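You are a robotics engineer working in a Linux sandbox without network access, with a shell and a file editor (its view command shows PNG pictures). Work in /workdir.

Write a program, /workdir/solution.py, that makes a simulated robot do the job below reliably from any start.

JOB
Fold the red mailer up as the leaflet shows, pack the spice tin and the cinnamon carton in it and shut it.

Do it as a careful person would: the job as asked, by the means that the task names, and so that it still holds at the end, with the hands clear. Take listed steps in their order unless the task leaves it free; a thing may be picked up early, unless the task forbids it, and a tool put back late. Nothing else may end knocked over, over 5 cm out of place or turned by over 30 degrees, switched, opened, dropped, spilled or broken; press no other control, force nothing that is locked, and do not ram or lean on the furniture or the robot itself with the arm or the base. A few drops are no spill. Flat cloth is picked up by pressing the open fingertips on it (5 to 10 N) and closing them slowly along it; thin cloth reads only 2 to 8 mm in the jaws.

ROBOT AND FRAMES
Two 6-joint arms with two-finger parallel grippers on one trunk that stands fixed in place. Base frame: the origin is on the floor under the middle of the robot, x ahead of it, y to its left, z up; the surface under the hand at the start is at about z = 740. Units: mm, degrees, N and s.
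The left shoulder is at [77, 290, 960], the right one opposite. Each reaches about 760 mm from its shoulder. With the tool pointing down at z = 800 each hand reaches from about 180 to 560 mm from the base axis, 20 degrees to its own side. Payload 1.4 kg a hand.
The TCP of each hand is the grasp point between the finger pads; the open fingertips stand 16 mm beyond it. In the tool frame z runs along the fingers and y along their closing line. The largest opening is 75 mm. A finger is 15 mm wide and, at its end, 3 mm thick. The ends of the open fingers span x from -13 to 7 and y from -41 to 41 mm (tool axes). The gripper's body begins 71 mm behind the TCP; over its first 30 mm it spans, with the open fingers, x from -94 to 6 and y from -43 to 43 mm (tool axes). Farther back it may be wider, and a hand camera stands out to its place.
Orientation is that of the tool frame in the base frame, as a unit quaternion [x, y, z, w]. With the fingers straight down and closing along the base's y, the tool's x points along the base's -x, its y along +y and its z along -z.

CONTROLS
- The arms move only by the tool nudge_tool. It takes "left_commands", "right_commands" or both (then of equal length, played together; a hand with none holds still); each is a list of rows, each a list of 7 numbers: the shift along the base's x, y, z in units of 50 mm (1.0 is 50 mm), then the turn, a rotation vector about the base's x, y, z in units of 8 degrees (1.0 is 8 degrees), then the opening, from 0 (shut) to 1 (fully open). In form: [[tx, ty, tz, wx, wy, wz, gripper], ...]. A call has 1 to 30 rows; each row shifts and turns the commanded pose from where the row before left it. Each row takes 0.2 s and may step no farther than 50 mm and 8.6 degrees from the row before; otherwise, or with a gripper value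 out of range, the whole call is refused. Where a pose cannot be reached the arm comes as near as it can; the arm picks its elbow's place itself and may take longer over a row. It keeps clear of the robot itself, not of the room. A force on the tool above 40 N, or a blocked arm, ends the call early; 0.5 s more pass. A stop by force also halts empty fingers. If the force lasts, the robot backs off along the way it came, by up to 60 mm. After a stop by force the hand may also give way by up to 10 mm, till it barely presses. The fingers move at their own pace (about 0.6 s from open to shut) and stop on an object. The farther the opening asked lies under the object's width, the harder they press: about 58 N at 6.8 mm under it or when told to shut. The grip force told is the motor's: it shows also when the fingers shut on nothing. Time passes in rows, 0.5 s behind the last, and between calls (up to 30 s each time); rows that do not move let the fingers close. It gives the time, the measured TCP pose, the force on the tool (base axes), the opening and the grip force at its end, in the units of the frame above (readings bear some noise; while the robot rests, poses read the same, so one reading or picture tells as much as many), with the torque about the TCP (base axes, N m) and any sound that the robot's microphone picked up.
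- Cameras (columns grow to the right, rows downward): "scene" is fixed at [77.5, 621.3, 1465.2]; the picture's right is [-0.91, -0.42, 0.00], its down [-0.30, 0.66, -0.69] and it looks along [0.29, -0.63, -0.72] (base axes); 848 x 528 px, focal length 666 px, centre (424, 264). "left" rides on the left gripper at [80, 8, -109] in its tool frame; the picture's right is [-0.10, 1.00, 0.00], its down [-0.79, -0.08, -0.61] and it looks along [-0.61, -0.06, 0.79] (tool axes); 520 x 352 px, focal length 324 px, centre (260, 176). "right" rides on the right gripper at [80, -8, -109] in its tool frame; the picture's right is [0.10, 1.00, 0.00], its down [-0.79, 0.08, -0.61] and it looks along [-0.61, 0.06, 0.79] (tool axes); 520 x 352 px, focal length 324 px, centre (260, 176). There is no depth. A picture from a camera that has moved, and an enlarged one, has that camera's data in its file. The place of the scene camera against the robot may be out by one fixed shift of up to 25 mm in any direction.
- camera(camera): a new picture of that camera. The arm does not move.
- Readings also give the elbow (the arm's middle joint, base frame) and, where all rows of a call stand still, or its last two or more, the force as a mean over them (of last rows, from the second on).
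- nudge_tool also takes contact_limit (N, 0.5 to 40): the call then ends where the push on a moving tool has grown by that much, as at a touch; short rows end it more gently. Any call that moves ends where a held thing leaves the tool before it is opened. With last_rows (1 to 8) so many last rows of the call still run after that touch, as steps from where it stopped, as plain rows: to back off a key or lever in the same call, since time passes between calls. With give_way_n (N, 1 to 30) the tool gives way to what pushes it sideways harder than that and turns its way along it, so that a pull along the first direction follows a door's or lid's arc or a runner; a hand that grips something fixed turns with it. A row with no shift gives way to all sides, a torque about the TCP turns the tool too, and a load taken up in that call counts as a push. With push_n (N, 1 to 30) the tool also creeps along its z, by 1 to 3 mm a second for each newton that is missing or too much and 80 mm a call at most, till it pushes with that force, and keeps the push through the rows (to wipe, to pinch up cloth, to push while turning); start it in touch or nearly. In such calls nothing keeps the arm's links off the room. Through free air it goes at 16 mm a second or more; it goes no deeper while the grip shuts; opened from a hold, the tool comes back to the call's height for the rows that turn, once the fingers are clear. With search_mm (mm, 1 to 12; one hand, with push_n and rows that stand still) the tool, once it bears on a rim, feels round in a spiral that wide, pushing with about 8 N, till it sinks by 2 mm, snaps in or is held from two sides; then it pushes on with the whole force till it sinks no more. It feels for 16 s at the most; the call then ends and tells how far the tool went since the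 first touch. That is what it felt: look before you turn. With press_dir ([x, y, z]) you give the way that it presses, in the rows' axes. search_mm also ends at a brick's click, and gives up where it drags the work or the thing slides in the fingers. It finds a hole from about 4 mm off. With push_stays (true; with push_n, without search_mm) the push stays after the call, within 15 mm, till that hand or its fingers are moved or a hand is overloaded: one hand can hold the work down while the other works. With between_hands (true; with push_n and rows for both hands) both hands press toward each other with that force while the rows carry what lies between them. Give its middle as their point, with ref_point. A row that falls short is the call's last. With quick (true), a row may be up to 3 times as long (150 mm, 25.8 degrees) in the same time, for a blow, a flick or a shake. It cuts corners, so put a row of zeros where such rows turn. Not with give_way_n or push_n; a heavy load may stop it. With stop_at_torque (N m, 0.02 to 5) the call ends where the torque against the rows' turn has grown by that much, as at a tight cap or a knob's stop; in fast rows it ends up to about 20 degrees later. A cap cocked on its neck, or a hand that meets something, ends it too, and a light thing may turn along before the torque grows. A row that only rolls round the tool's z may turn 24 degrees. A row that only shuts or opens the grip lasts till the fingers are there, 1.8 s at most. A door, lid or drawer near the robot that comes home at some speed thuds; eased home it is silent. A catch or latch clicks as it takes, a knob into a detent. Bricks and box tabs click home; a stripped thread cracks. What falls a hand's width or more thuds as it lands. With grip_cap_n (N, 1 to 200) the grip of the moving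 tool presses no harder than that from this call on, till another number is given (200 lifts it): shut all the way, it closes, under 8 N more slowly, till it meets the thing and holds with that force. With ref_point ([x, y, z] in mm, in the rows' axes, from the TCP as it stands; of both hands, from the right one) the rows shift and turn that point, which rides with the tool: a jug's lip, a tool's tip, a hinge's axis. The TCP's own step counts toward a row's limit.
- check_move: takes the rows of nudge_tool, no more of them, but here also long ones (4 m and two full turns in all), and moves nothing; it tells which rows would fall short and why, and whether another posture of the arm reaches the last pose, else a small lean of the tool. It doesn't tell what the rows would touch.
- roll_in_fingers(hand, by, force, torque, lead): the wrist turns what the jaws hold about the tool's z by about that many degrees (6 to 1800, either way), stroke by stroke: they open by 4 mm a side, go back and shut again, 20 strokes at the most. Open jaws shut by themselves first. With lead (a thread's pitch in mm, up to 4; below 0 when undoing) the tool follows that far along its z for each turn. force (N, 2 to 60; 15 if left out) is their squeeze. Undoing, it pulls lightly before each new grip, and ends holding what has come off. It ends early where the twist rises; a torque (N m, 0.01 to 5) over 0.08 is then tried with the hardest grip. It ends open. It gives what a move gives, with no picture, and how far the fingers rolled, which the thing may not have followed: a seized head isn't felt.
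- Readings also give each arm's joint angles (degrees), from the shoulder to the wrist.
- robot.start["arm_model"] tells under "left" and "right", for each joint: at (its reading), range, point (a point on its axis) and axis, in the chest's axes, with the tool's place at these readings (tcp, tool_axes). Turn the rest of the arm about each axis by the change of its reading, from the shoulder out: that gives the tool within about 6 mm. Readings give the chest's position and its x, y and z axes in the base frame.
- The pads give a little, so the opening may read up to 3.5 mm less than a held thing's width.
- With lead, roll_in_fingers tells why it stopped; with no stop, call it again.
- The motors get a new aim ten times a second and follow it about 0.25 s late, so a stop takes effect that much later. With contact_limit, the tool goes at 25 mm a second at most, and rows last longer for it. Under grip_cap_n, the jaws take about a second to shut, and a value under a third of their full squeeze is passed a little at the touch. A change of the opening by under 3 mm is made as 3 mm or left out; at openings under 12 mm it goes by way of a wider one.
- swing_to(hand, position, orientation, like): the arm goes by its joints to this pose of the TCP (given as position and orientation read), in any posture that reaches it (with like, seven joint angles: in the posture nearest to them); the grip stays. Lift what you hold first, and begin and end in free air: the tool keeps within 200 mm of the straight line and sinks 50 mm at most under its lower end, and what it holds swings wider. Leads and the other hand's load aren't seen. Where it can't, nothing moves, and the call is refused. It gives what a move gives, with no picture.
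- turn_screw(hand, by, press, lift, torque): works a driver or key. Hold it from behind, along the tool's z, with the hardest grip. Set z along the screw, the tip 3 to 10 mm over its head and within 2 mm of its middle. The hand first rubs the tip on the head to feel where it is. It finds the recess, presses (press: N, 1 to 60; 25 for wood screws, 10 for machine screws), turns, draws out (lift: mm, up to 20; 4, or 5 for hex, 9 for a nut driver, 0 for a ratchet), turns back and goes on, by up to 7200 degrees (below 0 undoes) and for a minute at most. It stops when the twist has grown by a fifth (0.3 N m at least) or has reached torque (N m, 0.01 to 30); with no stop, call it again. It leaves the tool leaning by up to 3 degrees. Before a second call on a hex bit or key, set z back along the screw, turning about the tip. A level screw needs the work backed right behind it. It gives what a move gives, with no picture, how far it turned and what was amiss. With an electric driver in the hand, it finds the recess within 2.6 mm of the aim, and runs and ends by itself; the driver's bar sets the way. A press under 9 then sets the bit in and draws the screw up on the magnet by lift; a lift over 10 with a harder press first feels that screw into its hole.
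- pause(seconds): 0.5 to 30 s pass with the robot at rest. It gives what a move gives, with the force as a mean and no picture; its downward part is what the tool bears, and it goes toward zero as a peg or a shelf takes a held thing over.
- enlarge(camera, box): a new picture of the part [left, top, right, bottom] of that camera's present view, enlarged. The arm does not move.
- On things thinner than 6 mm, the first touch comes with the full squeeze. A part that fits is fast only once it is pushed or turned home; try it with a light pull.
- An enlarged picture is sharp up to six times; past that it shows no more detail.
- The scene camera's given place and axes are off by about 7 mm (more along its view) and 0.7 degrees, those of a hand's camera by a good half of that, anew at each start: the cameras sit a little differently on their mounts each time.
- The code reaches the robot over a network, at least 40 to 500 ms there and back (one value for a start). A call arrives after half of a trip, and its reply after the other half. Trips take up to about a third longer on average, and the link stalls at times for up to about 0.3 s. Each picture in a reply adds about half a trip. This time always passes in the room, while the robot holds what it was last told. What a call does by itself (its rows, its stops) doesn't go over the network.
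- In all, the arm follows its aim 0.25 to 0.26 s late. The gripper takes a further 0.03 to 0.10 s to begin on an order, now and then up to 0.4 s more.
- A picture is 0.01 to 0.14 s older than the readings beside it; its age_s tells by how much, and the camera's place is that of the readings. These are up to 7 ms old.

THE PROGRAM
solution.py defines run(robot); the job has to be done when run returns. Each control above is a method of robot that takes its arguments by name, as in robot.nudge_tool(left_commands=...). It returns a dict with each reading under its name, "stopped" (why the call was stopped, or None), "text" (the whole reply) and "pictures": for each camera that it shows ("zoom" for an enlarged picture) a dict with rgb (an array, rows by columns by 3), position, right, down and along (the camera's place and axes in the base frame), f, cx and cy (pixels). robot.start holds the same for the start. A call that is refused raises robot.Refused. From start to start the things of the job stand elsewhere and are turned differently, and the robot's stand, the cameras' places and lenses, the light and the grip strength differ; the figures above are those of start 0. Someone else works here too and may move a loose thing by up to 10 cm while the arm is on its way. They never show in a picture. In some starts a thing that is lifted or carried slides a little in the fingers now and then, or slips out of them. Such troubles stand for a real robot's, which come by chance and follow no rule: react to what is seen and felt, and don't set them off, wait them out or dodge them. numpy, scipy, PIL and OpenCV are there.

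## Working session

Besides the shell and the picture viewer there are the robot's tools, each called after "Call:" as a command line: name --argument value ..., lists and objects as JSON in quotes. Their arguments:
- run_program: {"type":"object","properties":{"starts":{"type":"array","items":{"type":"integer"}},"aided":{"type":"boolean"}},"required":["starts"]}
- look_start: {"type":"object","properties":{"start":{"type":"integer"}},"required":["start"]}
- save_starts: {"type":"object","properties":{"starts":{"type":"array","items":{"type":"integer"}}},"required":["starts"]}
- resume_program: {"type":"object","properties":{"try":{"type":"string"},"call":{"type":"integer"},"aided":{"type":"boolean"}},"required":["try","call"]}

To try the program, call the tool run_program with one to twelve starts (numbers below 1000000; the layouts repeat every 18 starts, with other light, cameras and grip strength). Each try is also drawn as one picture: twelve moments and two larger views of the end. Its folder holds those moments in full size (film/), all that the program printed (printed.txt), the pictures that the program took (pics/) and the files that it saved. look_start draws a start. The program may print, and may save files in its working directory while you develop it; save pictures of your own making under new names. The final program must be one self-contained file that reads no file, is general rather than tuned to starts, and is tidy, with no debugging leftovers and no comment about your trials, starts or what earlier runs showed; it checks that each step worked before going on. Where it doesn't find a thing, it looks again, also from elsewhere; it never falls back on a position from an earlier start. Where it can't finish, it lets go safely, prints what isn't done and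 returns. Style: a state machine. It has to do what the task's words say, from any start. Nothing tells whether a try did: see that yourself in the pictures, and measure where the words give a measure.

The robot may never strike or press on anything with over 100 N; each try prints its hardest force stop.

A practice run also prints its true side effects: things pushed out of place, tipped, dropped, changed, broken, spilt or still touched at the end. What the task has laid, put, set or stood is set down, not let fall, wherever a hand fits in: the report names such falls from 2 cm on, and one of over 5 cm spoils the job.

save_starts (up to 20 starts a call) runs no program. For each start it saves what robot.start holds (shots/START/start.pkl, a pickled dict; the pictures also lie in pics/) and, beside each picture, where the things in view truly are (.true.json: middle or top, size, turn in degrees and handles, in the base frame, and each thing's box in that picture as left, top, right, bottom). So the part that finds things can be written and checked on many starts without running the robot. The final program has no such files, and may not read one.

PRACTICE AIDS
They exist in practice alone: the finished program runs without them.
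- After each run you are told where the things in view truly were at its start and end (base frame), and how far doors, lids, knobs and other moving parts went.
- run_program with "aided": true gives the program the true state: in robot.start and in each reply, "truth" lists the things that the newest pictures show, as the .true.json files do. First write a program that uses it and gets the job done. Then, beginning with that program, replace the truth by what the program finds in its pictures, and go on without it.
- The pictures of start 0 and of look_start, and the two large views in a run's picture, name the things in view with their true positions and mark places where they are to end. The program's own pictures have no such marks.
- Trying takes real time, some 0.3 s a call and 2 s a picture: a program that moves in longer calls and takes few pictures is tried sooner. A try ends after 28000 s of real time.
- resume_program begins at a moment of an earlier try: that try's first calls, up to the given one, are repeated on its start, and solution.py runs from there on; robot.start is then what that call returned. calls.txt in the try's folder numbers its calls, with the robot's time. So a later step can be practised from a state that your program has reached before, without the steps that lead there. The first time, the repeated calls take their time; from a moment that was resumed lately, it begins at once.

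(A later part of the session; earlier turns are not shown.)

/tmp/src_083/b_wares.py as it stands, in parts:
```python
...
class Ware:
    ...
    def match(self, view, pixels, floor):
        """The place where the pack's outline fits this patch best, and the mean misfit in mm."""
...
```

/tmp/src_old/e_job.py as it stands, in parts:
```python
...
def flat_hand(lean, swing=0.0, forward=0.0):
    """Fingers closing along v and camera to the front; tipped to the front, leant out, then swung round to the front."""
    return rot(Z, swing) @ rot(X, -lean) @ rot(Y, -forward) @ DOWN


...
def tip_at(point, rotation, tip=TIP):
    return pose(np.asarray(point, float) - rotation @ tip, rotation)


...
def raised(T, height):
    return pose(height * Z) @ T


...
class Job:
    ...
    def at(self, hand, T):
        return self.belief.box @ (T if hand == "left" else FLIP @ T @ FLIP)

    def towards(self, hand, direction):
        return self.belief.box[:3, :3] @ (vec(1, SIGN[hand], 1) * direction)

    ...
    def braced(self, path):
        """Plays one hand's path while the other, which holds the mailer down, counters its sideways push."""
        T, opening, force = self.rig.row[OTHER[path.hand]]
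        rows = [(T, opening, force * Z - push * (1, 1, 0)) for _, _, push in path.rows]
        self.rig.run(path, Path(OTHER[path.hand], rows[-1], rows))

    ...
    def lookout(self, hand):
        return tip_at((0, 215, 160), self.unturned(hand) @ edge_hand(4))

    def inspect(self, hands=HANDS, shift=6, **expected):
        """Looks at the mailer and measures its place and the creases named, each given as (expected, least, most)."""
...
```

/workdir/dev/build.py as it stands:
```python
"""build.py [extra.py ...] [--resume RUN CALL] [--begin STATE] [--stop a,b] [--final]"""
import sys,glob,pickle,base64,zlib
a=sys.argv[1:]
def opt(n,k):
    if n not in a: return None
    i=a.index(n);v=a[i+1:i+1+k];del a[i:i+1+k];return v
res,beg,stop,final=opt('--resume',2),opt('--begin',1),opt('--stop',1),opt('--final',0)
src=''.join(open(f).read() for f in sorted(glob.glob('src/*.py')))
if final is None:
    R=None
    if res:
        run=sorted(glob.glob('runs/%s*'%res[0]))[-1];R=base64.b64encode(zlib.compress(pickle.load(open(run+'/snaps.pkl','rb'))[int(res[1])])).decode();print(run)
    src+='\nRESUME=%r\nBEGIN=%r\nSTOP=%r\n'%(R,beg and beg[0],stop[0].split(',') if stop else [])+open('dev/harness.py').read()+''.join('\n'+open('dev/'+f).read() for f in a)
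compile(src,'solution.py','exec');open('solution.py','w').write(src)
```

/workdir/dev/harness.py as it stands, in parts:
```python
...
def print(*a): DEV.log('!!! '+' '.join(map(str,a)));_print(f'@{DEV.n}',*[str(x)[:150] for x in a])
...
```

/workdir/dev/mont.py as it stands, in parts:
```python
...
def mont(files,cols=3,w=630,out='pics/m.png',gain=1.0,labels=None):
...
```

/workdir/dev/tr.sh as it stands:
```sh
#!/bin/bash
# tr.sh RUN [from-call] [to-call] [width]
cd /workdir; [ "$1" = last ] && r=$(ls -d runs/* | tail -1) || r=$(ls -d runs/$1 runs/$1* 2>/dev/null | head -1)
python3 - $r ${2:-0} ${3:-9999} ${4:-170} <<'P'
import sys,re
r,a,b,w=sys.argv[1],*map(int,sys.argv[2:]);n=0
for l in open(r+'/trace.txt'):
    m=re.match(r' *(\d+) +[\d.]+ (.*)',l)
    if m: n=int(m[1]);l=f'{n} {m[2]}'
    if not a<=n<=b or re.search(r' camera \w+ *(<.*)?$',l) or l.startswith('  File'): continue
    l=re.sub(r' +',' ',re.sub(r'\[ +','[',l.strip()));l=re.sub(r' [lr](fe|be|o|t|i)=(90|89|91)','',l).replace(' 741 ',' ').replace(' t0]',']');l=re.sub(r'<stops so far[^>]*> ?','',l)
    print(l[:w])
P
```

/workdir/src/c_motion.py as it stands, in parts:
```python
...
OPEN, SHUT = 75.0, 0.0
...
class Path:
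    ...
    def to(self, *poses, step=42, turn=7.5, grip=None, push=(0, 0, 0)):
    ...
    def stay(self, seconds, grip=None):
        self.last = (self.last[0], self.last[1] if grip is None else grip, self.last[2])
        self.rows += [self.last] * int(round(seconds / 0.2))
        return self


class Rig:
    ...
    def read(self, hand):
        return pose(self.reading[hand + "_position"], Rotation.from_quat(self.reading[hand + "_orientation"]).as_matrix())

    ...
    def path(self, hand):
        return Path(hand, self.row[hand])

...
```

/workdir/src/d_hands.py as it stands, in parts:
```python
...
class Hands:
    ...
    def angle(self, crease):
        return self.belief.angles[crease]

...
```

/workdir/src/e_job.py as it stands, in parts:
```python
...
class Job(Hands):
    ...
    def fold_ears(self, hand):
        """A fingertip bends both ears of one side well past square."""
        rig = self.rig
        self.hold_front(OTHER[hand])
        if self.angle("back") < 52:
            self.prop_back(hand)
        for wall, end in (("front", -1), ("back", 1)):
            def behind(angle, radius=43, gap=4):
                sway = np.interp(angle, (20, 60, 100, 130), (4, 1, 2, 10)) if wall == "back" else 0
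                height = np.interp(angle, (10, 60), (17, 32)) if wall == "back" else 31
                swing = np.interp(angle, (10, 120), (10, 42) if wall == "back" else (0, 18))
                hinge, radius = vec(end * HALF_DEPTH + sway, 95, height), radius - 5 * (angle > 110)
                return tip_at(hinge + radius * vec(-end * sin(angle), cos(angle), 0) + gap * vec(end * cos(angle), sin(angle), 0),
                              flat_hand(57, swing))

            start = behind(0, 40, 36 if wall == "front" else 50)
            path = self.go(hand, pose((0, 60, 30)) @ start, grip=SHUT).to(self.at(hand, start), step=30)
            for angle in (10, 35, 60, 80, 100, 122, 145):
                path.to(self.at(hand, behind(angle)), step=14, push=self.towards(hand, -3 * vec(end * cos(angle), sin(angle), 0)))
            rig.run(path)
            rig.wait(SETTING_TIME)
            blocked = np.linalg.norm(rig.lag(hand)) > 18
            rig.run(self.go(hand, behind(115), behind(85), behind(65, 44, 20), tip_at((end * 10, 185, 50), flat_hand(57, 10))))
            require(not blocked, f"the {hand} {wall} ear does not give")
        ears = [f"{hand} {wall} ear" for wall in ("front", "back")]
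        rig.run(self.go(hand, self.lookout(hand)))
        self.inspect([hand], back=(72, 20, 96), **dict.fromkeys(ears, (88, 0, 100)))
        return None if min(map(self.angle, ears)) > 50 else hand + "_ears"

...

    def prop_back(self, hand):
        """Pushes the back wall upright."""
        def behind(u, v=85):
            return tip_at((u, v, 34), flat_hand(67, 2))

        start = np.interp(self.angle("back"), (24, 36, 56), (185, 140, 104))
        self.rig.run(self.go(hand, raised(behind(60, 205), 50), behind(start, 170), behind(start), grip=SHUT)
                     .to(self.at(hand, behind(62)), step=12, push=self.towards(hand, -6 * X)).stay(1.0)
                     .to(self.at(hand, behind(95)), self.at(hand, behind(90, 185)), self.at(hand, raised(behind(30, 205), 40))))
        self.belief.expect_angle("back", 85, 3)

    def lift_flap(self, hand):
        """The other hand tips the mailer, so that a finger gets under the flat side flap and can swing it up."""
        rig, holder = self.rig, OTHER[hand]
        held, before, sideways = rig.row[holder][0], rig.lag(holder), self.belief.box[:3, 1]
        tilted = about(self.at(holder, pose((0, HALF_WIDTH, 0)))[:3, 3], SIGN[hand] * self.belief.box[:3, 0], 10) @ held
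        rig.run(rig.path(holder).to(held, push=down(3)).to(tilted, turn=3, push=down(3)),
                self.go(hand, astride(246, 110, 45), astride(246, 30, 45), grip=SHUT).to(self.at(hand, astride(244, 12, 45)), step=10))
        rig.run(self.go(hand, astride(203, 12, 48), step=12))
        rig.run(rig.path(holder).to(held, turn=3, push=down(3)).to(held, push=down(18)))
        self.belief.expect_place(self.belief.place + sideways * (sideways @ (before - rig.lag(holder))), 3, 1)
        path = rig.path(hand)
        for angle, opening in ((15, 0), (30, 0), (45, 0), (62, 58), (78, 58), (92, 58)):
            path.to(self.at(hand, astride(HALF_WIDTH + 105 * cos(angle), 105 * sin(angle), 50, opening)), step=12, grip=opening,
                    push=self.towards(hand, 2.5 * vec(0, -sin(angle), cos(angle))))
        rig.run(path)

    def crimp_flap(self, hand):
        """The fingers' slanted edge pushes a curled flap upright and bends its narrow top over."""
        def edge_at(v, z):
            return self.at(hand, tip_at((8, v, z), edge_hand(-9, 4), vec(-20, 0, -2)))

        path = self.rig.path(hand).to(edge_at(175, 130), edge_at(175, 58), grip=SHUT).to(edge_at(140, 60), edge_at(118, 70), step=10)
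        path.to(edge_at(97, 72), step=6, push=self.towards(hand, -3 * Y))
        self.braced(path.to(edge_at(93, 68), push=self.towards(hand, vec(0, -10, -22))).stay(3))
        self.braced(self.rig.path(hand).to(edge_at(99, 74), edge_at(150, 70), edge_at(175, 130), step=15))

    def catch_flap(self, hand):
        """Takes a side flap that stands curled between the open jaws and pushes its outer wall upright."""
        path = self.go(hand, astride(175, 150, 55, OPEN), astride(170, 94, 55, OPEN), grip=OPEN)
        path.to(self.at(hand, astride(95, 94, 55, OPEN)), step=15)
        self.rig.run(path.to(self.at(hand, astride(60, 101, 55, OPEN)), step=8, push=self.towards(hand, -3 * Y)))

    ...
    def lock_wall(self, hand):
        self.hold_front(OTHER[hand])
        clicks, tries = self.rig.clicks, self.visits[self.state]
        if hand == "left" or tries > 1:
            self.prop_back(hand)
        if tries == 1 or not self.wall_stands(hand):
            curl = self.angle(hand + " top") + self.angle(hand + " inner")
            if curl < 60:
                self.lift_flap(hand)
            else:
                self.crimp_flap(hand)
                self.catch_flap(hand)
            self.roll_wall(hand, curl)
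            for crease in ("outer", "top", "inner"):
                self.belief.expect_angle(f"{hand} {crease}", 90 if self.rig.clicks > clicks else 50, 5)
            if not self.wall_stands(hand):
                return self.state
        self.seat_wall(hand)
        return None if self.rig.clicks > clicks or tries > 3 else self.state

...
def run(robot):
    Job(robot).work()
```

```bash
cd /workdir; dev/tr.sh last 0 300 150
```

```text
--- left_wall @252
253 prop_back l:[58 194 52] lag[2 1 2] F[6 3 -2] w0 [391 -1 1] BW=84 carton[414 -383 750 -87 0] FW=84 LBE=89 LFE=89 LIW=77 LOW=52 LWT=30 RBE=82 RFE=91
254 prop_back l:[30 204 74] lag[0 1 0] F[4 2 -2] w0 [391 -1 1]
255 wall_stands l:[-49 124 150] lag[-1 1 0] F[-4 4 -2] w74 [391 -1 1]
fit l129 [389. 2.3 1.5] f=86 b=84 lbe=82 lo=51 lt=57 li=50 rfe=95 rbe=83 rw=2
257 crimp_flap l:[10 105 58] lag[-1 13 -4] F[-1 6 18] w0 r:[-65 -57 23] lag[-1 -2 3] F[-1 -7 11] w2 [391 -1 1] BW=80 LBE=96 LFE=101 LOW=91 LWT=50
258 crimp_flap l:[10 104 58] lag[-1 13 -4] F[1 6 20] w0 r:[-65 -56 23] lag[-1 -2 3] F[-1 -9 12] w2 [391 -1 1] LBE=101 LFE=108 LIW=70
259 enlarge scene <5.97 times; it has an :>
260 crimp_flap l:[10 199 115] lag[-1 1 0] F[-1 -1 -2] w0 r:[-64 -60 22] lag[-2 2 4] F[1 -1 15] w2 [391 -1 1] LBE=91 LFE=95 LOW=53 LWT=30
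261 enlarge scene <5.97 times; it has an :>
262 catch_flap l:[-22 82 69] lag[0 -1 2] F[-2 5 -1] w75 [391 -1 0] LBE=93 LOW=91
263 roll_wall l:[-20 79 53] lag[-2 -4 2] F[-1 4 -2] w56 [392 -2 0] LBE=91
264 roll_wall l:[-26 82 32] lag[4 -4 7] F[-2 2 0] w46 [392 -2 0] LBE=89 LFE=92 LIW=97 LOW=87 LWT=36
265 roll_wall l:[-26 87 26] lag[4 -2 3] F[-2 3 2] w30 [392 -2 0] LFE=90 LIW=112 LOW=89 LWT=43
266 roll_wall l:[-25 97 25] lag[3 -2 -1] F[1 -7 1] w9 [392 -2 742 0] LIW=123 LWT=56
267 roll_wall l:[-27 97 22] lag[5 -1 4] F[-2 2 11] w8 [392 -2 0] LIW=121 LWT=59
268 roll_wall l:[-28 97 22] lag[6 0 5] F[-3 7 10] w10 [392 -2 0]
269 roll_wall l:[-29 98 21] lag[7 0 7] F[-3 9 10] w15 [392 -2 0] BW=82 LIW=119 LWT=60
270 roll_wall l:[-29 99 20] lag[7 0 9] F[-1 9 9] w20 [392 -2 0]
271 roll_wall l:[-23 92 110] lag[1 4 0] F[0 0 -1] w36 [392 -2 0] LIW=77 LOW=53 LWT=30
272 wall_stands l:[-49 123 149] lag[-1 2 1] F[-2 -1 -2] w75 [392 -2 0]
fit l123 [390.3 2.9 1. ] f=86 b=83 lbe=82 lo=51 lt=53 li=56 rfe=94 rbe=83 rw=2
--- left_wall @273
274 prop_back l:[29 201 74] lag[1 4 0] F[4 3 -2] w0 [391 -1 0] BW=84
275 wall_stands l:[-50 123 151] lag[0 2 -1] F[-3 3 -2] w75 [391 -1 0]
fit l116 [389.3 2.9 1.2] f=86 b=84 lbe=82 lo=51 lt=55 li=52 rfe=94 rbe=83 rw=2
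277 crimp_flap l:[9 108 58] lag[0 11 -3] F[-2 7 13] w0 r:[-65 -58 23] lag[-1 -2 3] F[-2 -8 12] w2 [391 -1 0] BW=80 LBE=91 LFE=93 LOW=91 LWT=44
278 crimp_flap l:[9 105 57] lag[0 13 -3] F[-1 7 20] w0 r:[-65 -57 23] lag[-1 -2 3] F[0 -9 11] w2 [391 -1 0] LBE=102 LFE=109 LIW=69 LOW=92 LWT=50
279 enlarge scene <5.93 times; it has an :>
280 crimp_flap l:[9 198 115] lag[0 2 0] F[2 -4 -3] w0 r:[-66 -61 22] lag[-1 1 4] F[-1 -1 13] w2 [391 -1 0] LBE=91 LFE=95 LOW=53 LWT=30
281 enlarge scene <5.93 times; it has an :>
282 catch_flap l:[-23 81 67] lag[1 0 3] F[1 3 -2] w75 [391 -1 0] LBE=93 LOW=91
283 roll_wall l:[-21 78 53] lag[-1 -3 2] F[-1 2 -5] w56 [392 -2 0] LBE=91 LIW=71
284 roll_wall l:[-27 81 32] lag[5 -4 7] F[-2 1 1] w46 [392 -2 0] LBE=89 LFE=92 LIW=97 LOW=87 LWT=37
285 roll_wall l:[-27 86 25] lag[5 -1 3] F[-2 2 1] w29 [392 -2 0] LIW=113 LOW=89 LWT=43
286 roll_wall l:[-25 96 25] lag[3 -2 0] F[1 -7 1] w9 [392 -2 742 0] LFE=90 LIW=123 LWT=56
287 roll_wall l:[-28 96 22] lag[6 -1 4] F[-3 2 12] w8 [392 -2 0] LIW=121 LWT=59
288 roll_wall l:[-28 96 21] lag[6 1 5] F[-5 8 12] w10 [392 -2 0]
289 roll_wall l:[-29 98 21] lag[7 1 7] F[-2 8 10] w15 [392 -2 0] LIW=119 LWT=60
290 roll_wall l:[-29 99 20] lag[7 0 9] F[-1 9 9] w20 [392 -2 0]
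291 roll_wall l:[-22 92 110] lag[0 4 0] F[-1 -1 -1] w36 [392 -2 0] LIW=77 LOW=53 LWT=30
292 wall_stands l:[-50 122 149] lag[0 3 1] F[-2 1 -2] w75 [392 -2 0]
fit l127 [390.3 3. 0.9] f=86 b=83 lbe=82 lo=51 lt=57 li=51 rfe=94 rbe=83 rw=2
--- left_wall @293
294 prop_back l:[29 202 73] lag[1 3 1] F[3 2 -2] w0 [391 -1 0] BW=84
295 wall_stands l:[-49 123 151] lag[-1 2 -1] F[-1 1 0] w75 [391 -1 0]
fit l114 [389.3 2.8 1.2] f=86 b=84 lbe=82 lo=52 lt=60 li=47 rfe=94 rbe=83 rw=2
297 crimp_flap l:[10 108 56] lag[-1 11 -1] F[1 6 13] w0 r:[-65 -57 23] lag[-1 -2 3] F[-1 -7 12] w2 [391 -1 0] BW=80 LBE=99 LFE=106 LIW=74 LOW=92 LWT=4
298 crimp_flap l:[9 107 55] lag[0 11 -2] F[1 7 19] w0 r:[-65 -57 23] lag[-1 -3 3] F[-1 -9 11] w2 [391 -1 0] LBE=101 LFE=109 LIW=68
299 enlarge scene <5.93 times; it has an :>
300 crimp_flap l:[10 197 114] lag[-1 3 2] F[0 -2 -2] w0 r:[-65 -60 22] lag[-1 1 4] F[0 -1 16] w2 [391 -1 0] LBE=91 LFE=95 LOW=53 LWT=30
```

```bash
cd /workdir; python3 -c "
import sys,glob;sys.path.insert(0,'dev')
from mont import mont
r='runs/085_start55/'
mont(sorted(glob.glob(r+'pics/*zoom*.png'))[:2],2,700)"
```

```text
(no output)
```

View /workdir/pics/m.png

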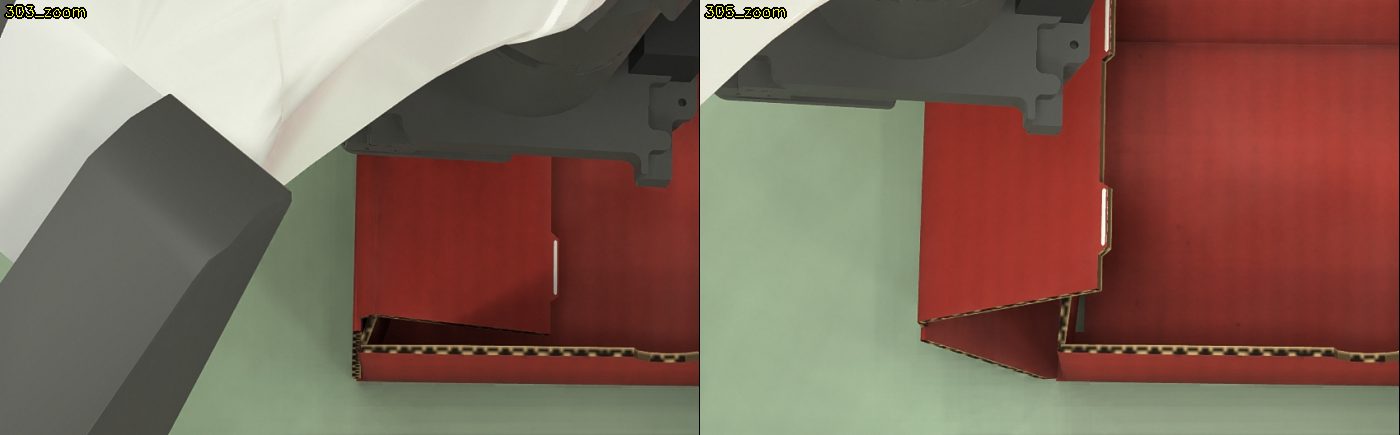

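```bash
cd /workdir; cat > dev/ws.py <<'P'
import sys,re
for r in sys.argv[1:]:
    st={};k=0;row=None;out=[];state=''
    for l in open(r+'/trace.txt'):
        if l.startswith('---'):
            if row: out.append(row)
            row=None;k=0;state=l.split()[1];continue
        if not re.match(r' *\d+ ',l): continue
        for n,v in re.findall(r' (\w+)=(-?\d+)',l): st[n]=int(v)
        S=state[0].upper()
        if 'roll_wall' in l:
            k+=1
            if k==1: row=f"{S} FW{st['FW']} BW{st['BW']} ears {st[S+'FE']}/{st[S+'BE']} "
            if k in(2,3,5): row+=f"{st[S+'WT']}/{st[S+'IW']} "
            if k==6: row+='v'+re.search(r'[lr]:\[ *\S+ +(\S+)',l)[1]+' '
            if 'click' in l: row+=f'click{k} '
    if out: print(r[5:],' | '.join(out[:3]))
P
python3 dev/ws.py runs/07[0-9]* runs/083* 2>&1 | cut -c1-220
```

```text
072_start8 L FW83 BW88 ears 90/88 55/80 71/86 74/106 v99 click7  | R FW86 BW88 ears 92/90 87/11 98/26 71/105 v-93 click8 
073_start4 L FW86 BW85 ears 92/92 84/11 96/27 70/109 v96 click8  | R FW86 BW88 ears 92/90 86/11 98/25 70/107 v-93 click7 
074_start1 L FW84 BW87 ears 89/89 87/11 96/26 71/105 v91 click8  | R FW87 BW87 ears 92/91 89/11 99/30 70/109 v-100 click7 
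074_start16 L FW85 BW85 ears 92/92 88/11 96/30 70/108 v94 click7  | R FW86 BW88 ears 92/90 86/11 98/25 70/106 v-94 click7 
074_start3 L FW85 BW82 ears 94/92 77/19 88/37 70/109 v93 click8  | R FW86 BW87 ears 91/90 86/11 99/23 70/108 v-96 click7 
074_start4 L FW85 BW86 ears 92/92 87/11 97/27 70/110 v96 click7  | R FW86 BW87 ears 91/90 85/11 100/23 70/109 v-94 click7 
074_start8 L FW85 BW83 ears 95/93 84/13 93/33 72/102 v94 click7  | R FW87 BW88 ears 94/90 89/11 99/26 70/108 v-93 click8 
075_start20 L FW87 BW81 ears 91/90 67/32 82/47 70/108 v94 click8  | R FW88 BW87 ears 92/90 88/11 98/28 71/105 v-94 click7 
075_start27 L FW84 BW81 ears 96/93 74/24 79/49 69/111 v92 click7  | R FW86 BW87 ears 90/90 89/10 99/26 70/108 v-95 click7 
075_start28 L FW84 BW82 ears 90/90 69/28 79/46 68/112 v97 click8  | R FW86 BW87 ears 97/90 88/10 98/26 70/108 v-95 click7 
075_start29 L FW85 BW80 ears 91/90 69/26 75/46 64/115 v94  | R FW85 BW83 ears 94/92 84/15 90/38 70/109 v-98 click7 
075_start30 L FW86 BW82 ears 90/90 65/35 71/57 67/113 v94 click8  | R FW87 BW87 ears 92/90 83/12 99/21 73/100 v-91 click8 
075_start31 L FW85 BW80 ears 97/92 72/24 75/54 67/113 v97  | R FW85 BW83 ears 89/90 82/13 90/34 69/109 v-94 click8 
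075_start35 L FW85 BW81 ears 102/95 71/20 74/51 68/112 v98  | R FW85 BW82 ears 92/92 83/13 89/36 70/109 v-93 click8 
076_start36 L FW85 BW85 ears 94/92 88/11 97/28 70/107 v92 click8  | R FW87 BW87 ears 90/90 90/10 99/26 70/108 v-96 click7 
076_start41 L FW86 BW84 ears 92/91 85/13 94/29 70/109 v94 click8  | R FW86 BW87 ears 93/90 89/11 99/30 70/109 v-96 click7 
076_start42 L FW85 BW87 ears 93/90 85/11 97/25 72/103 v92 click8  | R FW87 BW87 ears 90/92 83/12 100/19 71/105 v-93 click7 
076_start43 L FW85 BW86 ears 94/94 89/11 97/28 71/105 v94 click8  | R FW87 BW88 ears 89/89 86/11 98/26 70/107 v-95 click7 
076_start47 L FW85 BW83 ears 91/90 83/13 95/26 70/106 v91 click8  | R FW87 BW88 ears 90/90 89/10 100/25 70/108 v-97 click7 
076_start48 L FW86 BW84 ears 90/90 88/13 93/36 72/103 v93 click8  | R FW86 BW88 ears 94/90 87/11 99/24 70/108 v-96 click7 
076_start50 L FW86 BW83 ears 93/91 78/16 93/30 71/104 v90 click8  | R FW86 BW88 ears 90/90 91/10 99/27 70/108 v-95 click7 
076_start51 L FW85 BW82 ears 96/92 76/22 83/44 68/112 v98 click8  | R FW86 BW88 ears 91/90 88/11 99/23 72/102 v-93 click7 
083_start55 L FW84 BW79 ears 103/95 70/29 67/62 62/118 v89  | L FW85 BW81 ears 91/96 25/88 6/110 26/134 v90  | L FW84 BW84 ears 92/90 30/105 40/116 59/120 v97 
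083_start57 L FW86 BW86 ears 95/94 87/11 97/28 70/110 v96 click7  | R FW86 BW88 ears 89/90 84/12 100/21 70/107 v-95 click7 
083_start58 L FW86 BW84 ears 92/90 86/11 94/30 70/109 v97 click8  | R FW86 BW88 ears 93/89 82/13 98/24 70/106 v-91 click8 
083_start62 L FW85 BW85 ears 90/90 88/11 97/28 70/110 v96 click7  | R FW87 BW88 ears 93/90 85/11 98/24 70/106 v-93 click7 
083_start63 L FW86 BW85 ears 90/90 89/10 98/28 71/104 v93 click8  | R FW88 BW88 ears 89/90 89/11 100/24 70/106 v-96 click8 
083_start64 L FW86 BW85 ears 92/90 85/11 92/30 70/108 v96 click8  | R FW88 BW88 ears 94/90 88/11 99/25 70/108 v-96 click7 
083_start67 L FW85 BW82 ears 96/93 75/18 84/41 67/113 v97 click8  | R FW86 BW87 ears 90/90 86/11 99/22 70/108 v-93 click7 
083_start70 L FW85 BW82 ears 90/90 76/22 85/43 73/100 v97 click9  | R FW87 BW88 ears 89/90 84/12 99/25 70/105 v-93 click7 
```

```bash
cd /workdir; for r in runs/083_start{55,57,58,62,67,70} runs/075_start{20,29,30,31}; do echo $r $(grep -B12 -m1 "prop_back" $r/trace.txt | grep -o "BW=[0-9]*\| b=[0-9]*" | tail -1); grep -m2 "prop_back" $r/trace.txt | sed 's/  */ /g; s/\[ /[/g' | cut -c1-120; done; grep -h "back wall turns" runs/083*/printed.txt | head -2
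```

```text
runs/083_start55 BW=84
192 442.0 prop_back l:[74 85 27] lag[5 0 7] F[-6 1 3] w0 [403 7 741 1 t0] BW=84
193 443.8 prop_back l:[31 205 67] lag[-1 0 7] F[5 1 -4] w0 [404 7 741 1 t0] BW=79
runs/083_start57 BW=89
146 348.7 prop_back l:[69 84 30] lag[9 1 4] F[-5 -1 2] w0 [387 10 741 1 t0] BW=89
147 350.6 prop_back l:[30 205 72] lag[0 0 2] F[5 2 -2] w0 [387 10 741 1 t0] 
runs/083_start58 BW=88
144 338.0 prop_back l:[71 85 29] lag[8 0 5] F[-5 0 1] w0 [386 17 741 1 t0] BW=88
145 339.8 prop_back l:[30 209 73] lag[0 -4 1] F[4 2 -3] w0 [386 17 741 1 t0] 
runs/083_start62 BW=90
168 386.3 prop_back l:[69 84 27] lag[10 1 7] F[-6 -1 2] w0 [387 1 741 1 t0] BW=90
169 388.1 prop_back l:[31 203 70] lag[-1 2 4] F[5 3 -2] w0 [387 1 741 1 t0] 
runs/083_start67 BW=85
151 363.5 prop_back l:[70 85 30] lag[8 0 4] F[-5 -2 2] w0 [387 18 741 3 t0] BW=85
152 365.3 prop_back l:[31 206 73] lag[-1 -1 1] F[4 3 -3] w0 [387 18 741 3 t0] 
runs/083_start70 BW=85
172 389.2 prop_back l:[67 87 27] lag[11 -2 7] F[-5 -1 2] w0 [390 12 741 1 t0] BW=85 LFE=90
173 391.1 prop_back l:[28 205 72] lag[2 0 2] F[5 2 -2] w0 [390 12 741 1 t0] 
runs/075_start20 BW=83
145 352.1 prop_back l:[69 86 31] lag[9 -1 3] F[-6 -1 4] w0 [391 7 741 -1 t0] BW=83
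146 354.1 prop_back l:[29 205 72] lag[1 0 2] F[4 2 -3] w0 [391 7 741 -1 t0] 
runs/075_start29 BW=83
130 289.4 prop_back l:[67 82 31] lag[12 3 3] F[-7 -1 3] w0 [401 9 741 0 t0] BW=83
131 291.2 prop_back l:[28 203 72] lag[2 2 2] F[5 2 -3] w0 [401 9 741 0 t0] 
runs/075_start30 BW=84
142 350.1 prop_back l:[72 84 31] lag[7 1 3] F[-5 0 2] w0 [392 14 742 -1 t0] BW=84
143 352.0 prop_back l:[28 200 72] lag[2 5 2] F[6 3 -3] w0 [392 14 741 -1 t0] 
runs/075_start31 BW=83
145 379.7 prop_back l:[72 84 30] lag[7 1 4] F[1 1 0] w0 [389 16 741 2 t0] BW=83
146 381.9 prop_back l:[30 204 72] lag[0 1 2] F[5 1 -2] w0 [389 16 741 2 t0] 
```

```bash
cd /workdir; python3 - <<'P'
import sys,re;sys.path.insert(0,'/tmp');from sub import sub
E='src/e_job.py'
s=open(E).read()
a=s.index('    def crimp_flap');b=s.index('    def catch_flap');s=s[:a]+s[b:]
s=s.replace('                self.crimp_flap(hand)\n','')
a=s.index('    def prop_back');b=s.index('    def lift_flap')
s=s[:a]+'''    def prop_back(self, hand, least, *forces):
        """Pushes the back wall up, harder each time, until it stays at the least angle."""
        def behind(u, v=85):
            return self.at(hand, tip_at((u, v, 36), flat_hand(67, 2)))

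        rig = self.rig
        for newtons in forces:
            start = np.interp(self.angle("back"), (24, 36, 56), (185, 140, 104))
            rig.run(rig.path(hand).to(raised(behind(60, 205), 50), behind(start, 170), behind(start), grip=SHUT))
            self.braced(rig.path(hand).to(behind(62), step=12, push=self.towards(hand, -newtons * X)).stay(2.4))
            self.braced(rig.path(hand).to(behind(95), behind(90, 185), raised(behind(30, 205), 40), self.at(hand, self.lookout(hand))))
            self.inspect([hand], back=(84, 20, 96))
            if self.angle("back") > least:
                break

'''+s[b:]
open(E,'w').write(s)
sub(E,'''            self.prop_back(hand)
        for wall''','''            self.prop_back(hand, 56, 3, 6)
        for wall''')
sub(E,'''        if hand == "left" or tries > 1:
            self.prop_back(hand)
''','''        if hand == "left" or tries > 1:
            self.prop_back(hand, 85.5, 9, 12, 15)
''')
P
cat > dev/x14.py <<'P'
MAXV=7
P
python3 dev/build.py x14.py --resume 083_start55 252 --stop right_wall
```

```text
runs/083_start55
```

Call:
resume_program --try "083_start55" --call 252 --aided true

```text
start 55: the program ran to its end; ended at 770 s after 78 calls; force stops 0; side effects: parcel front is still touched; picture: runs/086_start55/film.png
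truly, at the start (base frame, mm): red mailer middle [302.0, -53.0, 741.0], turned -106.0 degrees; spice tin middle [483.0, 158.0, 750.0], turned -15.0 degrees; red mailer inside top [306.0, -55.0, 743.0], turned -106.0 degrees; cinnamon carton middle [423.0, -343.0, 750.0], turned -88.0 degrees; red mailer right back ear middle [355.0, -195.0, 741.0], turned to 0.0 degrees (shut 90.0, open 0.0); red mailer right outer wall middle [266.0, -179.0, 741.0], turned to -0.0 degrees (shut 90.0, open 0.0); red mailer right wall top middle [256.0, -214.0, 741.0], turned to 0.0 degrees (shut 90.0, open 0.0); red mailer right lid wing middle [446.0, -211.0, 741.0], turned to 0.0 degrees (shut 90.0, open 0.0); red mailer right inner wall middle [246.0, -248.0, 741.0], turned to 0.0 degrees (shut 90.0, open 0.0); red mailer back wall middle [390.0, -79.0, 741.0], turned to -0.0 degrees (shut 90.0, open 0.0); red mailer lid middle [477.0, -104.0, 741.0], turned to -0.0 degrees (shut 90.0, open 0.0); red mailer right front ear middle [182.0, -145.0, 741.0], turned to -0.0 degrees (shut 90.0, open 0.0); red mailer front wall middle [215.0, -28.0, 741.0], turned to 0.0 degrees (shut 90.0, open 0.0); red mailer tuck flap middle [559.0, -128.0, 741.0], turned to -0.0 degrees (shut 90.0, open 0.0); red mailer left back ear middle [423.0, 38.0, 741.0], turned to 0.0 degrees (shut 90.0, open 0.0); red mailer left lid wing middle [508.0, 3.0, 741.0], turned to 0.0 degrees (shut 90.0, open 0.0)
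truly, at the end (base frame, mm): red mailer middle [399.0, -7.0, 741.0], turned -90.0 degrees; spice tin middle [518.0, 313.0, 750.0], turned -15.0 degrees; red mailer inside top [403.0, -7.0, 743.0], turned -90.0 degrees; cinnamon carton middle [414.0, -383.0, 750.0], turned -87.0 degrees; red mailer right front ear middle [362.0, -101.0, 776.0], turned to 91.0 degrees (shut 90.0, open 0.0); red mailer front wall middle [336.0, -6.0, 773.0], turned to 82.4 degrees (shut 90.0, open 0.0); red mailer right outer wall middle [399.0, -138.0, 742.0], turned to 0.3 degrees (shut 90.0, open 0.0); red mailer right back ear middle [435.0, -105.0, 775.0], turned to 82.0 degrees (shut 90.0, open 0.0); red mailer left inner wall middle [400.0, 102.0, 810.0], turned to 76.9 degrees (shut 90.0, open 0.0); red mailer left wall top middle [400.0, 132.0, 796.0], turned to 31.1 degrees (shut 90.0, open 0.0); red mailer left lid wing middle [472.0, 104.0, 864.0], turned to 0.0 degrees (shut 90.0, open 0.0); red mailer left front ear middle [363.0, 89.0, 776.0], turned to 88.5 degrees (shut 90.0, open 0.0); red mailer back wall middle [462.0, -7.0, 774.0], turned to 83.8 degrees (shut 90.0, open 0.0); red mailer left outer wall middle [400.0, 112.0, 767.0], turned to 52.1 degrees (shut 90.0, open 0.0); red mailer right inner wall middle [399.0, -209.0, 742.0], turned to -0.0 degrees (shut 90.0, open 0.0); red mailer left back ear middle [436.0, 88.0, 775.0], turned to 89.5 degrees (shut 90.0, open 0.0)
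truly, parts that move: red mailer right back ear turns from 90 (shut) to 0 (open) degrees: 0 at the start, 0 to 82.2 on the way, 82 at the end; red mailer right outer wall turns from 90 (shut) to 0 (open) degrees: -0 at the start, -0 to 0.4 on the way, 0.3 at the end; red mailer right wall top turns from 90 (shut) to 0 (open) degrees: 0 at the start, 0 to 0 on the way, 0 at the end; red mailer right lid wing turns from 90 (shut) to 0 (open) degrees: 0 at the start, 0 to 2.3 on the way, 2.3 at the end; red mailer right inner wall turns from 90 (shut) to 0 (open) degrees: 0 at the start, 0 to 0 on the way, -0 at the end; red mailer back wall turns from 90 (shut) to 0 (open) degrees: -0 at the start, -0 to 92.3 on the way, 83.8 at the end; red mailer lid turns from 90 (shut) to 0 (open) degrees: -0 at the start, -0.5 to -0 on the way, -0.2 at the end; red mailer right front ear turns from 90 (shut) to 0 (open) degrees: -0 at the start, -0 to 91.2 on the way, 91 at the end
again {'centre': 5, 'crease_back': 3, 'left_ears': 2, 'left_wall': 8}
```

```bash
cd /workdir; dev/tr.sh last 0 310 150
```

```text
--- left_wall @252
253 prop_back l:[102 84 35] lag[2 1 1] F[3 2 0] w0 [393 -3 0] BW=83 carton[414 -383 750 -87 0] FW=84 LBE=89 LFE=89 LIW=77 LOW=52 LWT=30 RBE=82 RFE=91 
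254 prop_back l:[55 81 33] lag[7 4 3] F[6 2 -1] w0 r:[-55 -61 23] lag[-5 3 3] F[-8 0 12] w2 [390 -1 743 2 t2] BW=92 FW=86
255 prop_back l:[1 215 160] lag[-1 0 0] F[6 -2 1] w0 r:[-59 -60 22] lag[-2 2 4] F[0 -1 16] w2 [391 -1 1] BW=84 FW=84
fit l69 [385.4 -0.3 1.5] f=86 b=84 lbe=82 lo=51 lt=49 li=49 rfe=95 rbe=84 rw=2
257 prop_back l:[103 83 34] lag[1 2 2] F[7 3 -2] w0 [391 -1 1]
258 prop_back l:[54 80 36] lag[8 5 0] F[9 2 -1] w0 r:[-56 -60 23] lag[-7 4 3] F[-9 0 9] w2 [389 0 745 3 t3] BW=92 FW=88
259 prop_back l:[0 215 160] lag[0 0 0] F[-2 0 -1] w0 r:[-59 -58 22] lag[-3 2 4] F[1 0 15] w2 [393 -2 1] BW=84 FW=84
fit l68 [387.5 -0.9 1.4] f=86 b=84 lbe=82 lo=52 lt=49 li=50 rfe=95 rbe=84 rw=2
261 prop_back l:[102 84 33] lag[2 1 3] F[6 1 -3] w0 [393 -2 1]
262 prop_back l:[51 80 37] lag[11 5 -1] F[10 2 1] w0 r:[-56 -60 23] lag[-9 4 3] F[-11 0 8] w2 [390 0 746 3 t4] BW=92 FW=88
263 prop_back l:[0 215 160] lag[0 0 0] F[4 -1 1] w0 r:[-60 -58 22] lag[-4 3 4] F[1 0 14] w2 [395 -3 1] BW=84 FW=83
fit l69 [389. -1.6 1.2] f=86 b=84 lbe=81 lo=52 lt=49 li=51 rfe=95 rbe=84 rw=2
265 wall_stands l:[-49 125 150] lag[-1 0 0] F[3 -3 1] w74 [395 -3 1]
fit l133 [392.9 0.7 1.4] f=86 b=84 lbe=81 lo=51 lt=54 li=53 rfe=94 rbe=83 rw=2
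267 catch_flap l:[-21 82 68] lag[-1 -1 2] F[-1 4 -3] w75 [395 -3 1] LBE=90 LOW=90
268 roll_wall l:[-18 79 54] lag[-4 -4 1] F[-1 0 -2] w56 [396 -5 0] LFE=94 LOW=89
269 roll_wall l:[-25 81 33] lag[3 -4 7] F[0 1 1] w46 [396 -5 0] LBE=89 LFE=89 LIW=98 LOW=86 LWT=36
270 roll_wall l:[-25 87 26] lag[3 -1 2] F[-2 2 2] w28 [396 -5 0] LIW=112 LOW=89 LWT=43
271 roll_wall l:[-24 97 25] lag[2 -2 0] F[2 -7 1] w9 [396 -4 742 0] LIW=122 LOW=90 LWT=58
272 roll_wall l:[-26 96 22] lag[4 -1 4] F[-3 2 11] w8 [396 -4 0] LIW=120 LWT=59
273 roll_wall l:[-27 96 22] lag[5 1 5] F[-3 7 11] w10 [397 -4 0]
274 roll_wall l:[-27 97 21] lag[5 1 7] F[-2 8 12] w15 [397 -4 0] LIW=118 LWT=61
275 roll_wall l:[-27 98 20] lag[5 1 9] F[-1 8 8] w19 [396 -4 742 0]
276 roll_wall l:[-22 93 111] lag[0 3 -1] F[0 -1 -2] w36 [396 -4 0] LIW=77 LOW=52 LWT=31
277 wall_stands l:[-50 123 150] lag[0 2 0] F[-1 0 -1] w75 [396 -4 0]
fit l132 [395.8 1.1 0.8] f=86 b=84 lbe=81 lo=51 lt=52 li=56 rfe=94 rbe=83 rw=2
--- left_wall @278
279 prop_back l:[103 84 34] lag[1 1 2] F[5 1 -1] w0 [396 -4 0]
280 prop_back l:[51 80 32] lag[11 5 4] F[6 2 -1] w0 r:[-64 -63 23] lag[-9 4 3] F[-6 -2 10] w2 [394 -3 743 2 t1] BW=92 FW=85 LOW=55
281 prop_back l:[-1 215 160] lag[1 0 0] F[1 0 0] w0 r:[-68 -61 22] lag[-4 3 4] F[0 -2 16] w2 [395 -3 1] BW=84 FW=83
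fit l66 [389.8 -1.6 1.8] f=86 b=84 lbe=80 lo=51 lt=52 li=56 rfe=94 rbe=83 rw=2
283 prop_back l:[102 84 33] lag[2 1 3] F[-2 -1 0] w0 [395 -3 1] LOW=52
284 prop_back l:[52 81 35] lag[10 4 1] F[7 2 0] w0 r:[-59 -59 23] lag[-9 5 3] F[-8 -1 10] w2 [391 -1 745 3 t3] BW=92 FW=87 LOW=55
285 prop_back l:[0 215 160] lag[0 0 0] F[0 1 0] w0 r:[-63 -57 22] lag[-5 3 4] F[2 0 16] w2 [395 -4 1] BW=84 FW=83
fit l66 [390.4 -1.8 1.5] f=86 b=84 lbe=80 lo=51 lt=52 li=56 rfe=94 rbe=82 rw=2
287 prop_back l:[102 83 33] lag[2 2 3] F[4 1 -3] w0 [395 -3 1] LOW=52
288 prop_back l:[50 80 35] lag[12 5 1] F[8 1 2] w0 r:[-57 -61 23] lag[-10 6 3] F[-10 0 8] w2 [391 -1 745 4 t3] BW=92 FW=87
289 prop_back l:[0 215 160] lag[0 0 0] F[3 -1 0] w0 r:[-62 -59 22] lag[-6 4 4] F[1 -1 14] w2 [397 -5 1] BW=84 FW=83
fit l67 [391.8 -2.3 1.2] f=86 b=84 lbe=79 lo=51 lt=52 li=56 rfe=94 rbe=82 rw=2
291 wall_stands l:[-49 125 151] lag[-1 0 -1] F[5 -3 1] w75 [397 -5 1]
fit l130 [395.2 -1. 1.4] f=86 b=84 lbe=79 lo=51 lt=50 li=58 rfe=94 rbe=82 rw=2
293 catch_flap l:[-22 82 69] lag[0 -1 1] F[-2 4 1] w75 [397 -5 0] LBE=91 LFE=91 LOW=90
294 roll_wall l:[-20 79 54] lag[-2 -4 1] F[-2 2 -1] w56 [398 -6 0] LFE=93 LOW=89
295 roll_wall l:[-24 82 34] lag[2 -4 6] F[1 1 1] w46 [398 -6 0] LBE=89 LFE=89 LIW=98 LOW=86 LWT=35
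296 roll_wall l:[-26 87 26] lag[4 -1 2] F[-3 4 2] w29 [398 -6 0] LIW=112 LOW=89 LWT=44
297 roll_wall l:[-24 97 26] lag[2 -3 -1] F[2 -7 0] w9 [399 -6 742 0] LIW=122 LOW=90 LWT=57
298 roll_wall l:[-27 96 23] lag[5 -1 3] F[-2 2 12] w8 [399 -5 0] LIW=120 LWT=60
299 roll_wall l:[-28 97 22] lag[6 0 5] F[-2 7 11] w10 [399 -5 0]
300 roll_wall l:[-28 98 21] lag[6 0 6] F[-2 7 11] w15 [399 -6 0] LIW=118 LWT=61
301 roll_wall l:[-28 99 21] lag[6 0 8] F[2 5 8] w20 [399 -6 742 0]
302 roll_wall l:[-22 93 110] lag[0 3 0] F[0 1 -2] w36 [399 -6 0] LIW=77 LOW=52 LWT=31
303 wall_stands l:[-50 122 150] lag[0 3 0] F[-2 2 -2] w75 [399 -6 0]
fit l132 [397.9 -0. 0.8] f=86 b=84 lbe=79 lo=51 lt=56 li=52 rfe=94 rbe=82 rw=2
--- left_wall @304
305 prop_back l:[104 84 32] lag[0 1 4] F[5 0 -2] w0 [399 -6 0]
306 prop_back l:[51 79 32] lag[11 6 4] F[5 0 0] w0 r:[-64 -62 22] lag[-10 5 3] F[-5 -1 10] w2 [396 -4 743 2 t2] BW=92 FW=85 LOW=55
307 prop_back l:[0 214 160] lag[0 1 0] F[7 -2 1] w0 r:[-69 -61 22] lag[-6 4 4] F[1 0 14] w2 [397 -4 1] BW=84 FW=83
fit l62 [391.7 -2.7 1.6] f=86 b=84 lbe=79 lo=51 lt=56 li=52 rfe=94 rbe=82 rw=2
309 prop_back l:[103 84 35] lag[1 1 1] F[5 1 -2] w0 [397 -4 1] LOW=52
310 prop_back l:[52 80 35] lag[10 5 1] F[9 2 0] w0 r:[-59 -59 23] lag[-10 6 3] F[-9 -1 9] w2 [393 -2 744 3 t3] BW=92 FW=86 LOW=55
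```

```bash
cd /workdir; cat > dev/bw.py <<'P'
import sys,re
for r in sys.argv[1:]:
    out=[];state=''
    for l in open(r+'/trace.txt'):
        if l.startswith('---'):
            state=l.split()[1]
            if state=='right_wall': break
            if state in('crease_back','lean_back','raise_front','right_ears','left_ears','left_wall'): out.append('|'+state[0]+state.split('_')[1][0])
            continue
        if not re.match(r' *\d+ ',l) or not out: continue
        m=re.search(r' BW=(-?\d+)',l)
        if m: out.append(m[1])
    if '|lw' in out: print(r[5:],*out[:34])
P
python3 dev/bw.py runs/074* runs/075* runs/076* runs/083*; dev/tr.sh 083_start55 83 114 140
```

```text
074_start1 |cb 67 144 150 88 |lb 77 |rf |re 71 |le 59 65 |lw 89 87
074_start16 |cb 144 149 88 |lb 76 |rf |re 64 |le 61 65 |lw 89 87 85 88
074_start3 |cb 67 143 146 86 |lb 87 76 |rf |re 59 63 |le |lw 86 82 84 87
074_start4 |cb 143 150 88 |lb 75 |rf |re 65 |le 60 64 |lw 88 86 87
074_start8 |cb 143 150 88 |lb 76 |rf |re 65 |le |lw 89 83 86 88
075_start20 |cb 141 143 83 |lb 84 75 |rf |re 59 |le 61 58 61 |lw 83 81 82 87
075_start27 |cb 139 143 82 |lb 76 |rf |re 59 |le 60 58 64 |lw 83 81 83 87
075_start28 |cb 139 144 83 |lb 86 77 |rf |re 62 |le 56 64 |lw 83 82 83 87
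075_start29 |cb 140 144 83 |lb 76 |rf |re 60 |le 58 61 |lw 83 80 82 83
075_start30 |cb 87 48 |cb 45 |cb 139 144 83 |lb 75 |rf |re 59 61 |le 57 61 |lw 84 82 84 87
075_start31 |cb 139 143 82 |lb 77 |rf |re 56 60 |le |lw 83 80 82 83
075_start35 |cb 139 144 82 |lb 80 74 |rf |re 59 60 |le |lw 92 83 81 82
076_start36 |cb 138 141 80 |cb 145 149 88 |lb 76 |rf |re 64 |le 65 62 65 |lw 89 85 86 87
076_start41 |cb 137 139 79 |cb 142 145 85 |cb 145 86 |lb 76 |rf |re 59 63 |le |lw 86 84 86 87
076_start42 |cb 139 143 83 |cb 144 150 89 |lb 87 76 |rf 78 |re 71 |le 61 65 |lw 89 87
076_start43 |cb 88 |cb 61 58 |cb 144 150 88 |lb 75 |rf |re 70 |le 62 64 |lw 88 86 88
076_start47 |cb 140 144 83 |cb 145 147 87 |lb 76 |rf |re 60 65 |le 60 64 |lw 88 86 83 85 88
076_start48 |cb 90 62 |cb 59 |cb 144 146 86 |lb 74 |rf |re 62 |le 63 59 66 |lw 86 84 88
076_start50 |cb 92 |cb 62 59 |cb 143 146 85 |lb 74 |rf |re 60 62 |le |lw 86 84 83 85 88
076_start51 |cb 87 |cb 62 59 |cb 141 144 84 |lb 76 |rf |re 59 62 |le 60 62 |lw 84 82 83 88
083_start55 |cb 85 |cb 59 56 |cb 141 145 84 |lb 76 |rf |re 60 |le 62 65 |le 62 64 |lw 84 79 81 |lw 87 85 |lw 83 |lw 81 84 |lw |lw
083_start57 |cb 88 |cb 62 60 |cb 144 150 88 |lb 75 |rf |re 66 |le 63 65 |lw 89 88 86 88
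083_start58 |cb 88 |cb 61 58 |cb 144 149 87 |lb 75 |rf |re 63 |le 64 60 64 |lw 88 86 84 88
083_start62 |cb 87 |cb 60 56 |cb 141 144 84 |cb 146 150 89 |lb 75 |rf 76 |re 67 |le 63 66 |lw 90 85 88
083_start63 |cb 82 |cb 55 51 |cb 139 143 82 |cb 142 146 86 |lb 83 76 |rf |re 60 65 |le 61 64 |lw 86 85 86 88
083_start64 |cb 69 42 |cb 39 |cb 88 |cb 60 |cb 144 148 87 |lb 88 76 |rf |re 66 |le 58 64 |lw 87 85 88
083_start67 |cb 87 |cb 62 58 |cb 142 144 84 |lb 75 |rf |re 58 65 |le 61 |lw 85 82 83 87
083_start70 |cb 89 |cb 62 60 |cb 142 145 84 |lb 74 |rf |re 59 64 |le 58 62 |lw 85 82 84 88
fit 0.78/112 [400.6 2.3 -1. ] b=32 rw=19
fit 0.82/141 [400.5 1.7 -1.1] b=32 rw=19
--- centre @83
--- crease_back @83
84 crease_back l:[-12 187 0] lag[4 -2 6] F[-1 0 20] w75 r:[165 -174 28] lag[1 -1 0] F[-8 1 2] w0 [404 -2 742 -2]
85 crease_back l:[-11 185 0] lag[3 -1 5] F[0 2 18] w75 r:[19 -85 0] lag[-4 13 30] F[6 -3 12] w0 [373 -2 742 -12] BW=85 RBE=5 RLW=22
86 pause [373 -2 742 -12]
87 crease_back l:[-13 184 0] lag[5 0 5] F[0 1 20] w75 r:[88 -185 50] lag[-3 0 -1] F[1 0 1] w0 [372 -2 742 -12] RBE=1
88 crease_back l:[-8 184 65] lag[0 1 0] F[-1 0 -2] w75 r:[61 -210 129] lag[-1 0 1] F[1 -1 -1] w0 [372 -2 742 -12]
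89 look_over l:[0 216 159] lag[0 -1 1] F[-3 1 -1] w0 r:[0 -215 159] lag[0 0 1] F[6 2 1] w0 [372 -2 742 -12]
fit 0.78/131 [365.9 0.7 -11. ] b=58 lbe=8 rbe=4 rw=24
fit 0.73/120 [368.1 1.4 -10.6] b=58 lbe=8 rbe=4 rw=23
--- crease_back @91
--- centre @91
92 hover l:[-11 130 148] lag[1 0 2] F[3 -1 0] w0 r:[-10 -129 151] lag[0 -1 -1] F[1 1 -1] w0 [372 -2 742 -12]
93 drag l:[-1 127 0] lag[1 0 4] F[1 0 10] w0 r:[-2 -126 4] lag[2 -1 0] F[0 1 10] w0 [372 -2 -12] BW=59
94 drag l:[21 135 0] lag[1 -1 0] F[-4 -1 8] w0 r:[60 -119 5] lag[8 0 0] F[-6 0 8] w0 [404 -4 -6] BW=56
95 drag l:[22 135 87] lag[-1 -1 4] F[2 -1 -1] w0 r:[70 -116 94] lag[-1 -2 0] F[0 0 -1] w0 [404 -4 742 -6]
96 look_over l:[-1 216 156] lag[1 -1 4] F[4 -2 -1] w0 r:[1 -213 160] lag[-1 -2 0] F[-2 1 -1] w0 [404 -4 742 -6]
fit 0.72/88 [401.1 1.3 -4.9] b=56 lbe=8 rbe=4 rw=23
fit 0.70/112 [400.8 0.4 -5. ] b=56 lbe=6 rbe=4 rw=23
--- centre @98
--- crease_back @98
99 crease_back l:[-11 186 -1] lag[3 -1 6] F[0 1 19] w75 r:[150 -174 71] lag[-1 -1 -2] F[-7 2 2] w0 [404 -4 742 -6]
100 crease_back l:[-9 186 0] lag[1 -1 6] F[-3 -1 18] w75 r:[30 -71 23] lag[-15 -1 6] F[6 1 16] w0 [404 -4 -6] BW=141 LBE=-9 RBE=-9 RLW=23
101 pause [404 -4 -6] BW=145 LBE=-19 RBE=-19
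102 crease_back l:[-11 185 -1] lag[3 0 6] F[1 1 19] w75 r:[87 -184 50] lag[-2 -1 -1] F[-4 2 3] w0 [403 -4 742 -6] BW=84 LBE=-7 RBE=-4
103 crease_back l:[-7 184 65] lag[-1 1 1] F[0 1 -2] w75 r:[61 -210 130] lag[-1 0 0] F[2 -1 -1] w0 [403 -4 742 -6]
104 look_over l:[1 216 161] lag[-1 -1 -1] F[-3 1 0] w0 r:[0 -214 159] lag[0 -1 1] F[3 1 0] w0 [403 -4 742 -6]
fit 0.85/117 [398.2 -0.3 -5.4] b=84 lbe=-5 rbe=-4 rw=24
fit 0.91/140 [399.1 0.6 -5.2] b=85 lbe=-5 rw=23
--- lean_back @106
107 take_wing l:[-22 187 1] lag[2 -2 4] F[-1 0 14] w75 r:[52 -150 172] lag[-1 0 -1] F[-3 -1 0] w75 [403 -4 742 -6]
108 take_wing r:[64 -107 129] lag[0 0 1] F[-1 0 -1] w2 [403 -4 742 -6] RLW=20
109 lean_back r:[93 -108 116] lag[-1 0 2] F[6 -1 0] w74 [403 -4 742 -6] BW=76 RLW=2
110 leave_wing r:[29 -186 153] lag[-2 -1 -1] F[3 0 0] w74 [403 -4 742 -6]
111 lean_back l:[-19 185 63] lag[-1 0 2] F[0 0 -2] w75 [403 -4 742 -6]
112 look_over l:[-1 216 158] lag[1 -1 2] F[-3 1 -1] w0 r:[1 -214 161] lag[-1 -1 -1] F[-3 -2 -2] w0 [403 -4 742 -6]
fit 0.84/114 [399. 0.2 -5.3] b=77 lbe=-6 rw=4
fit 0.80/117 [399.4 0.6 -5.3] b=77 lbe=-6 rbe=-2 rw=2
--- raise_front @114
```

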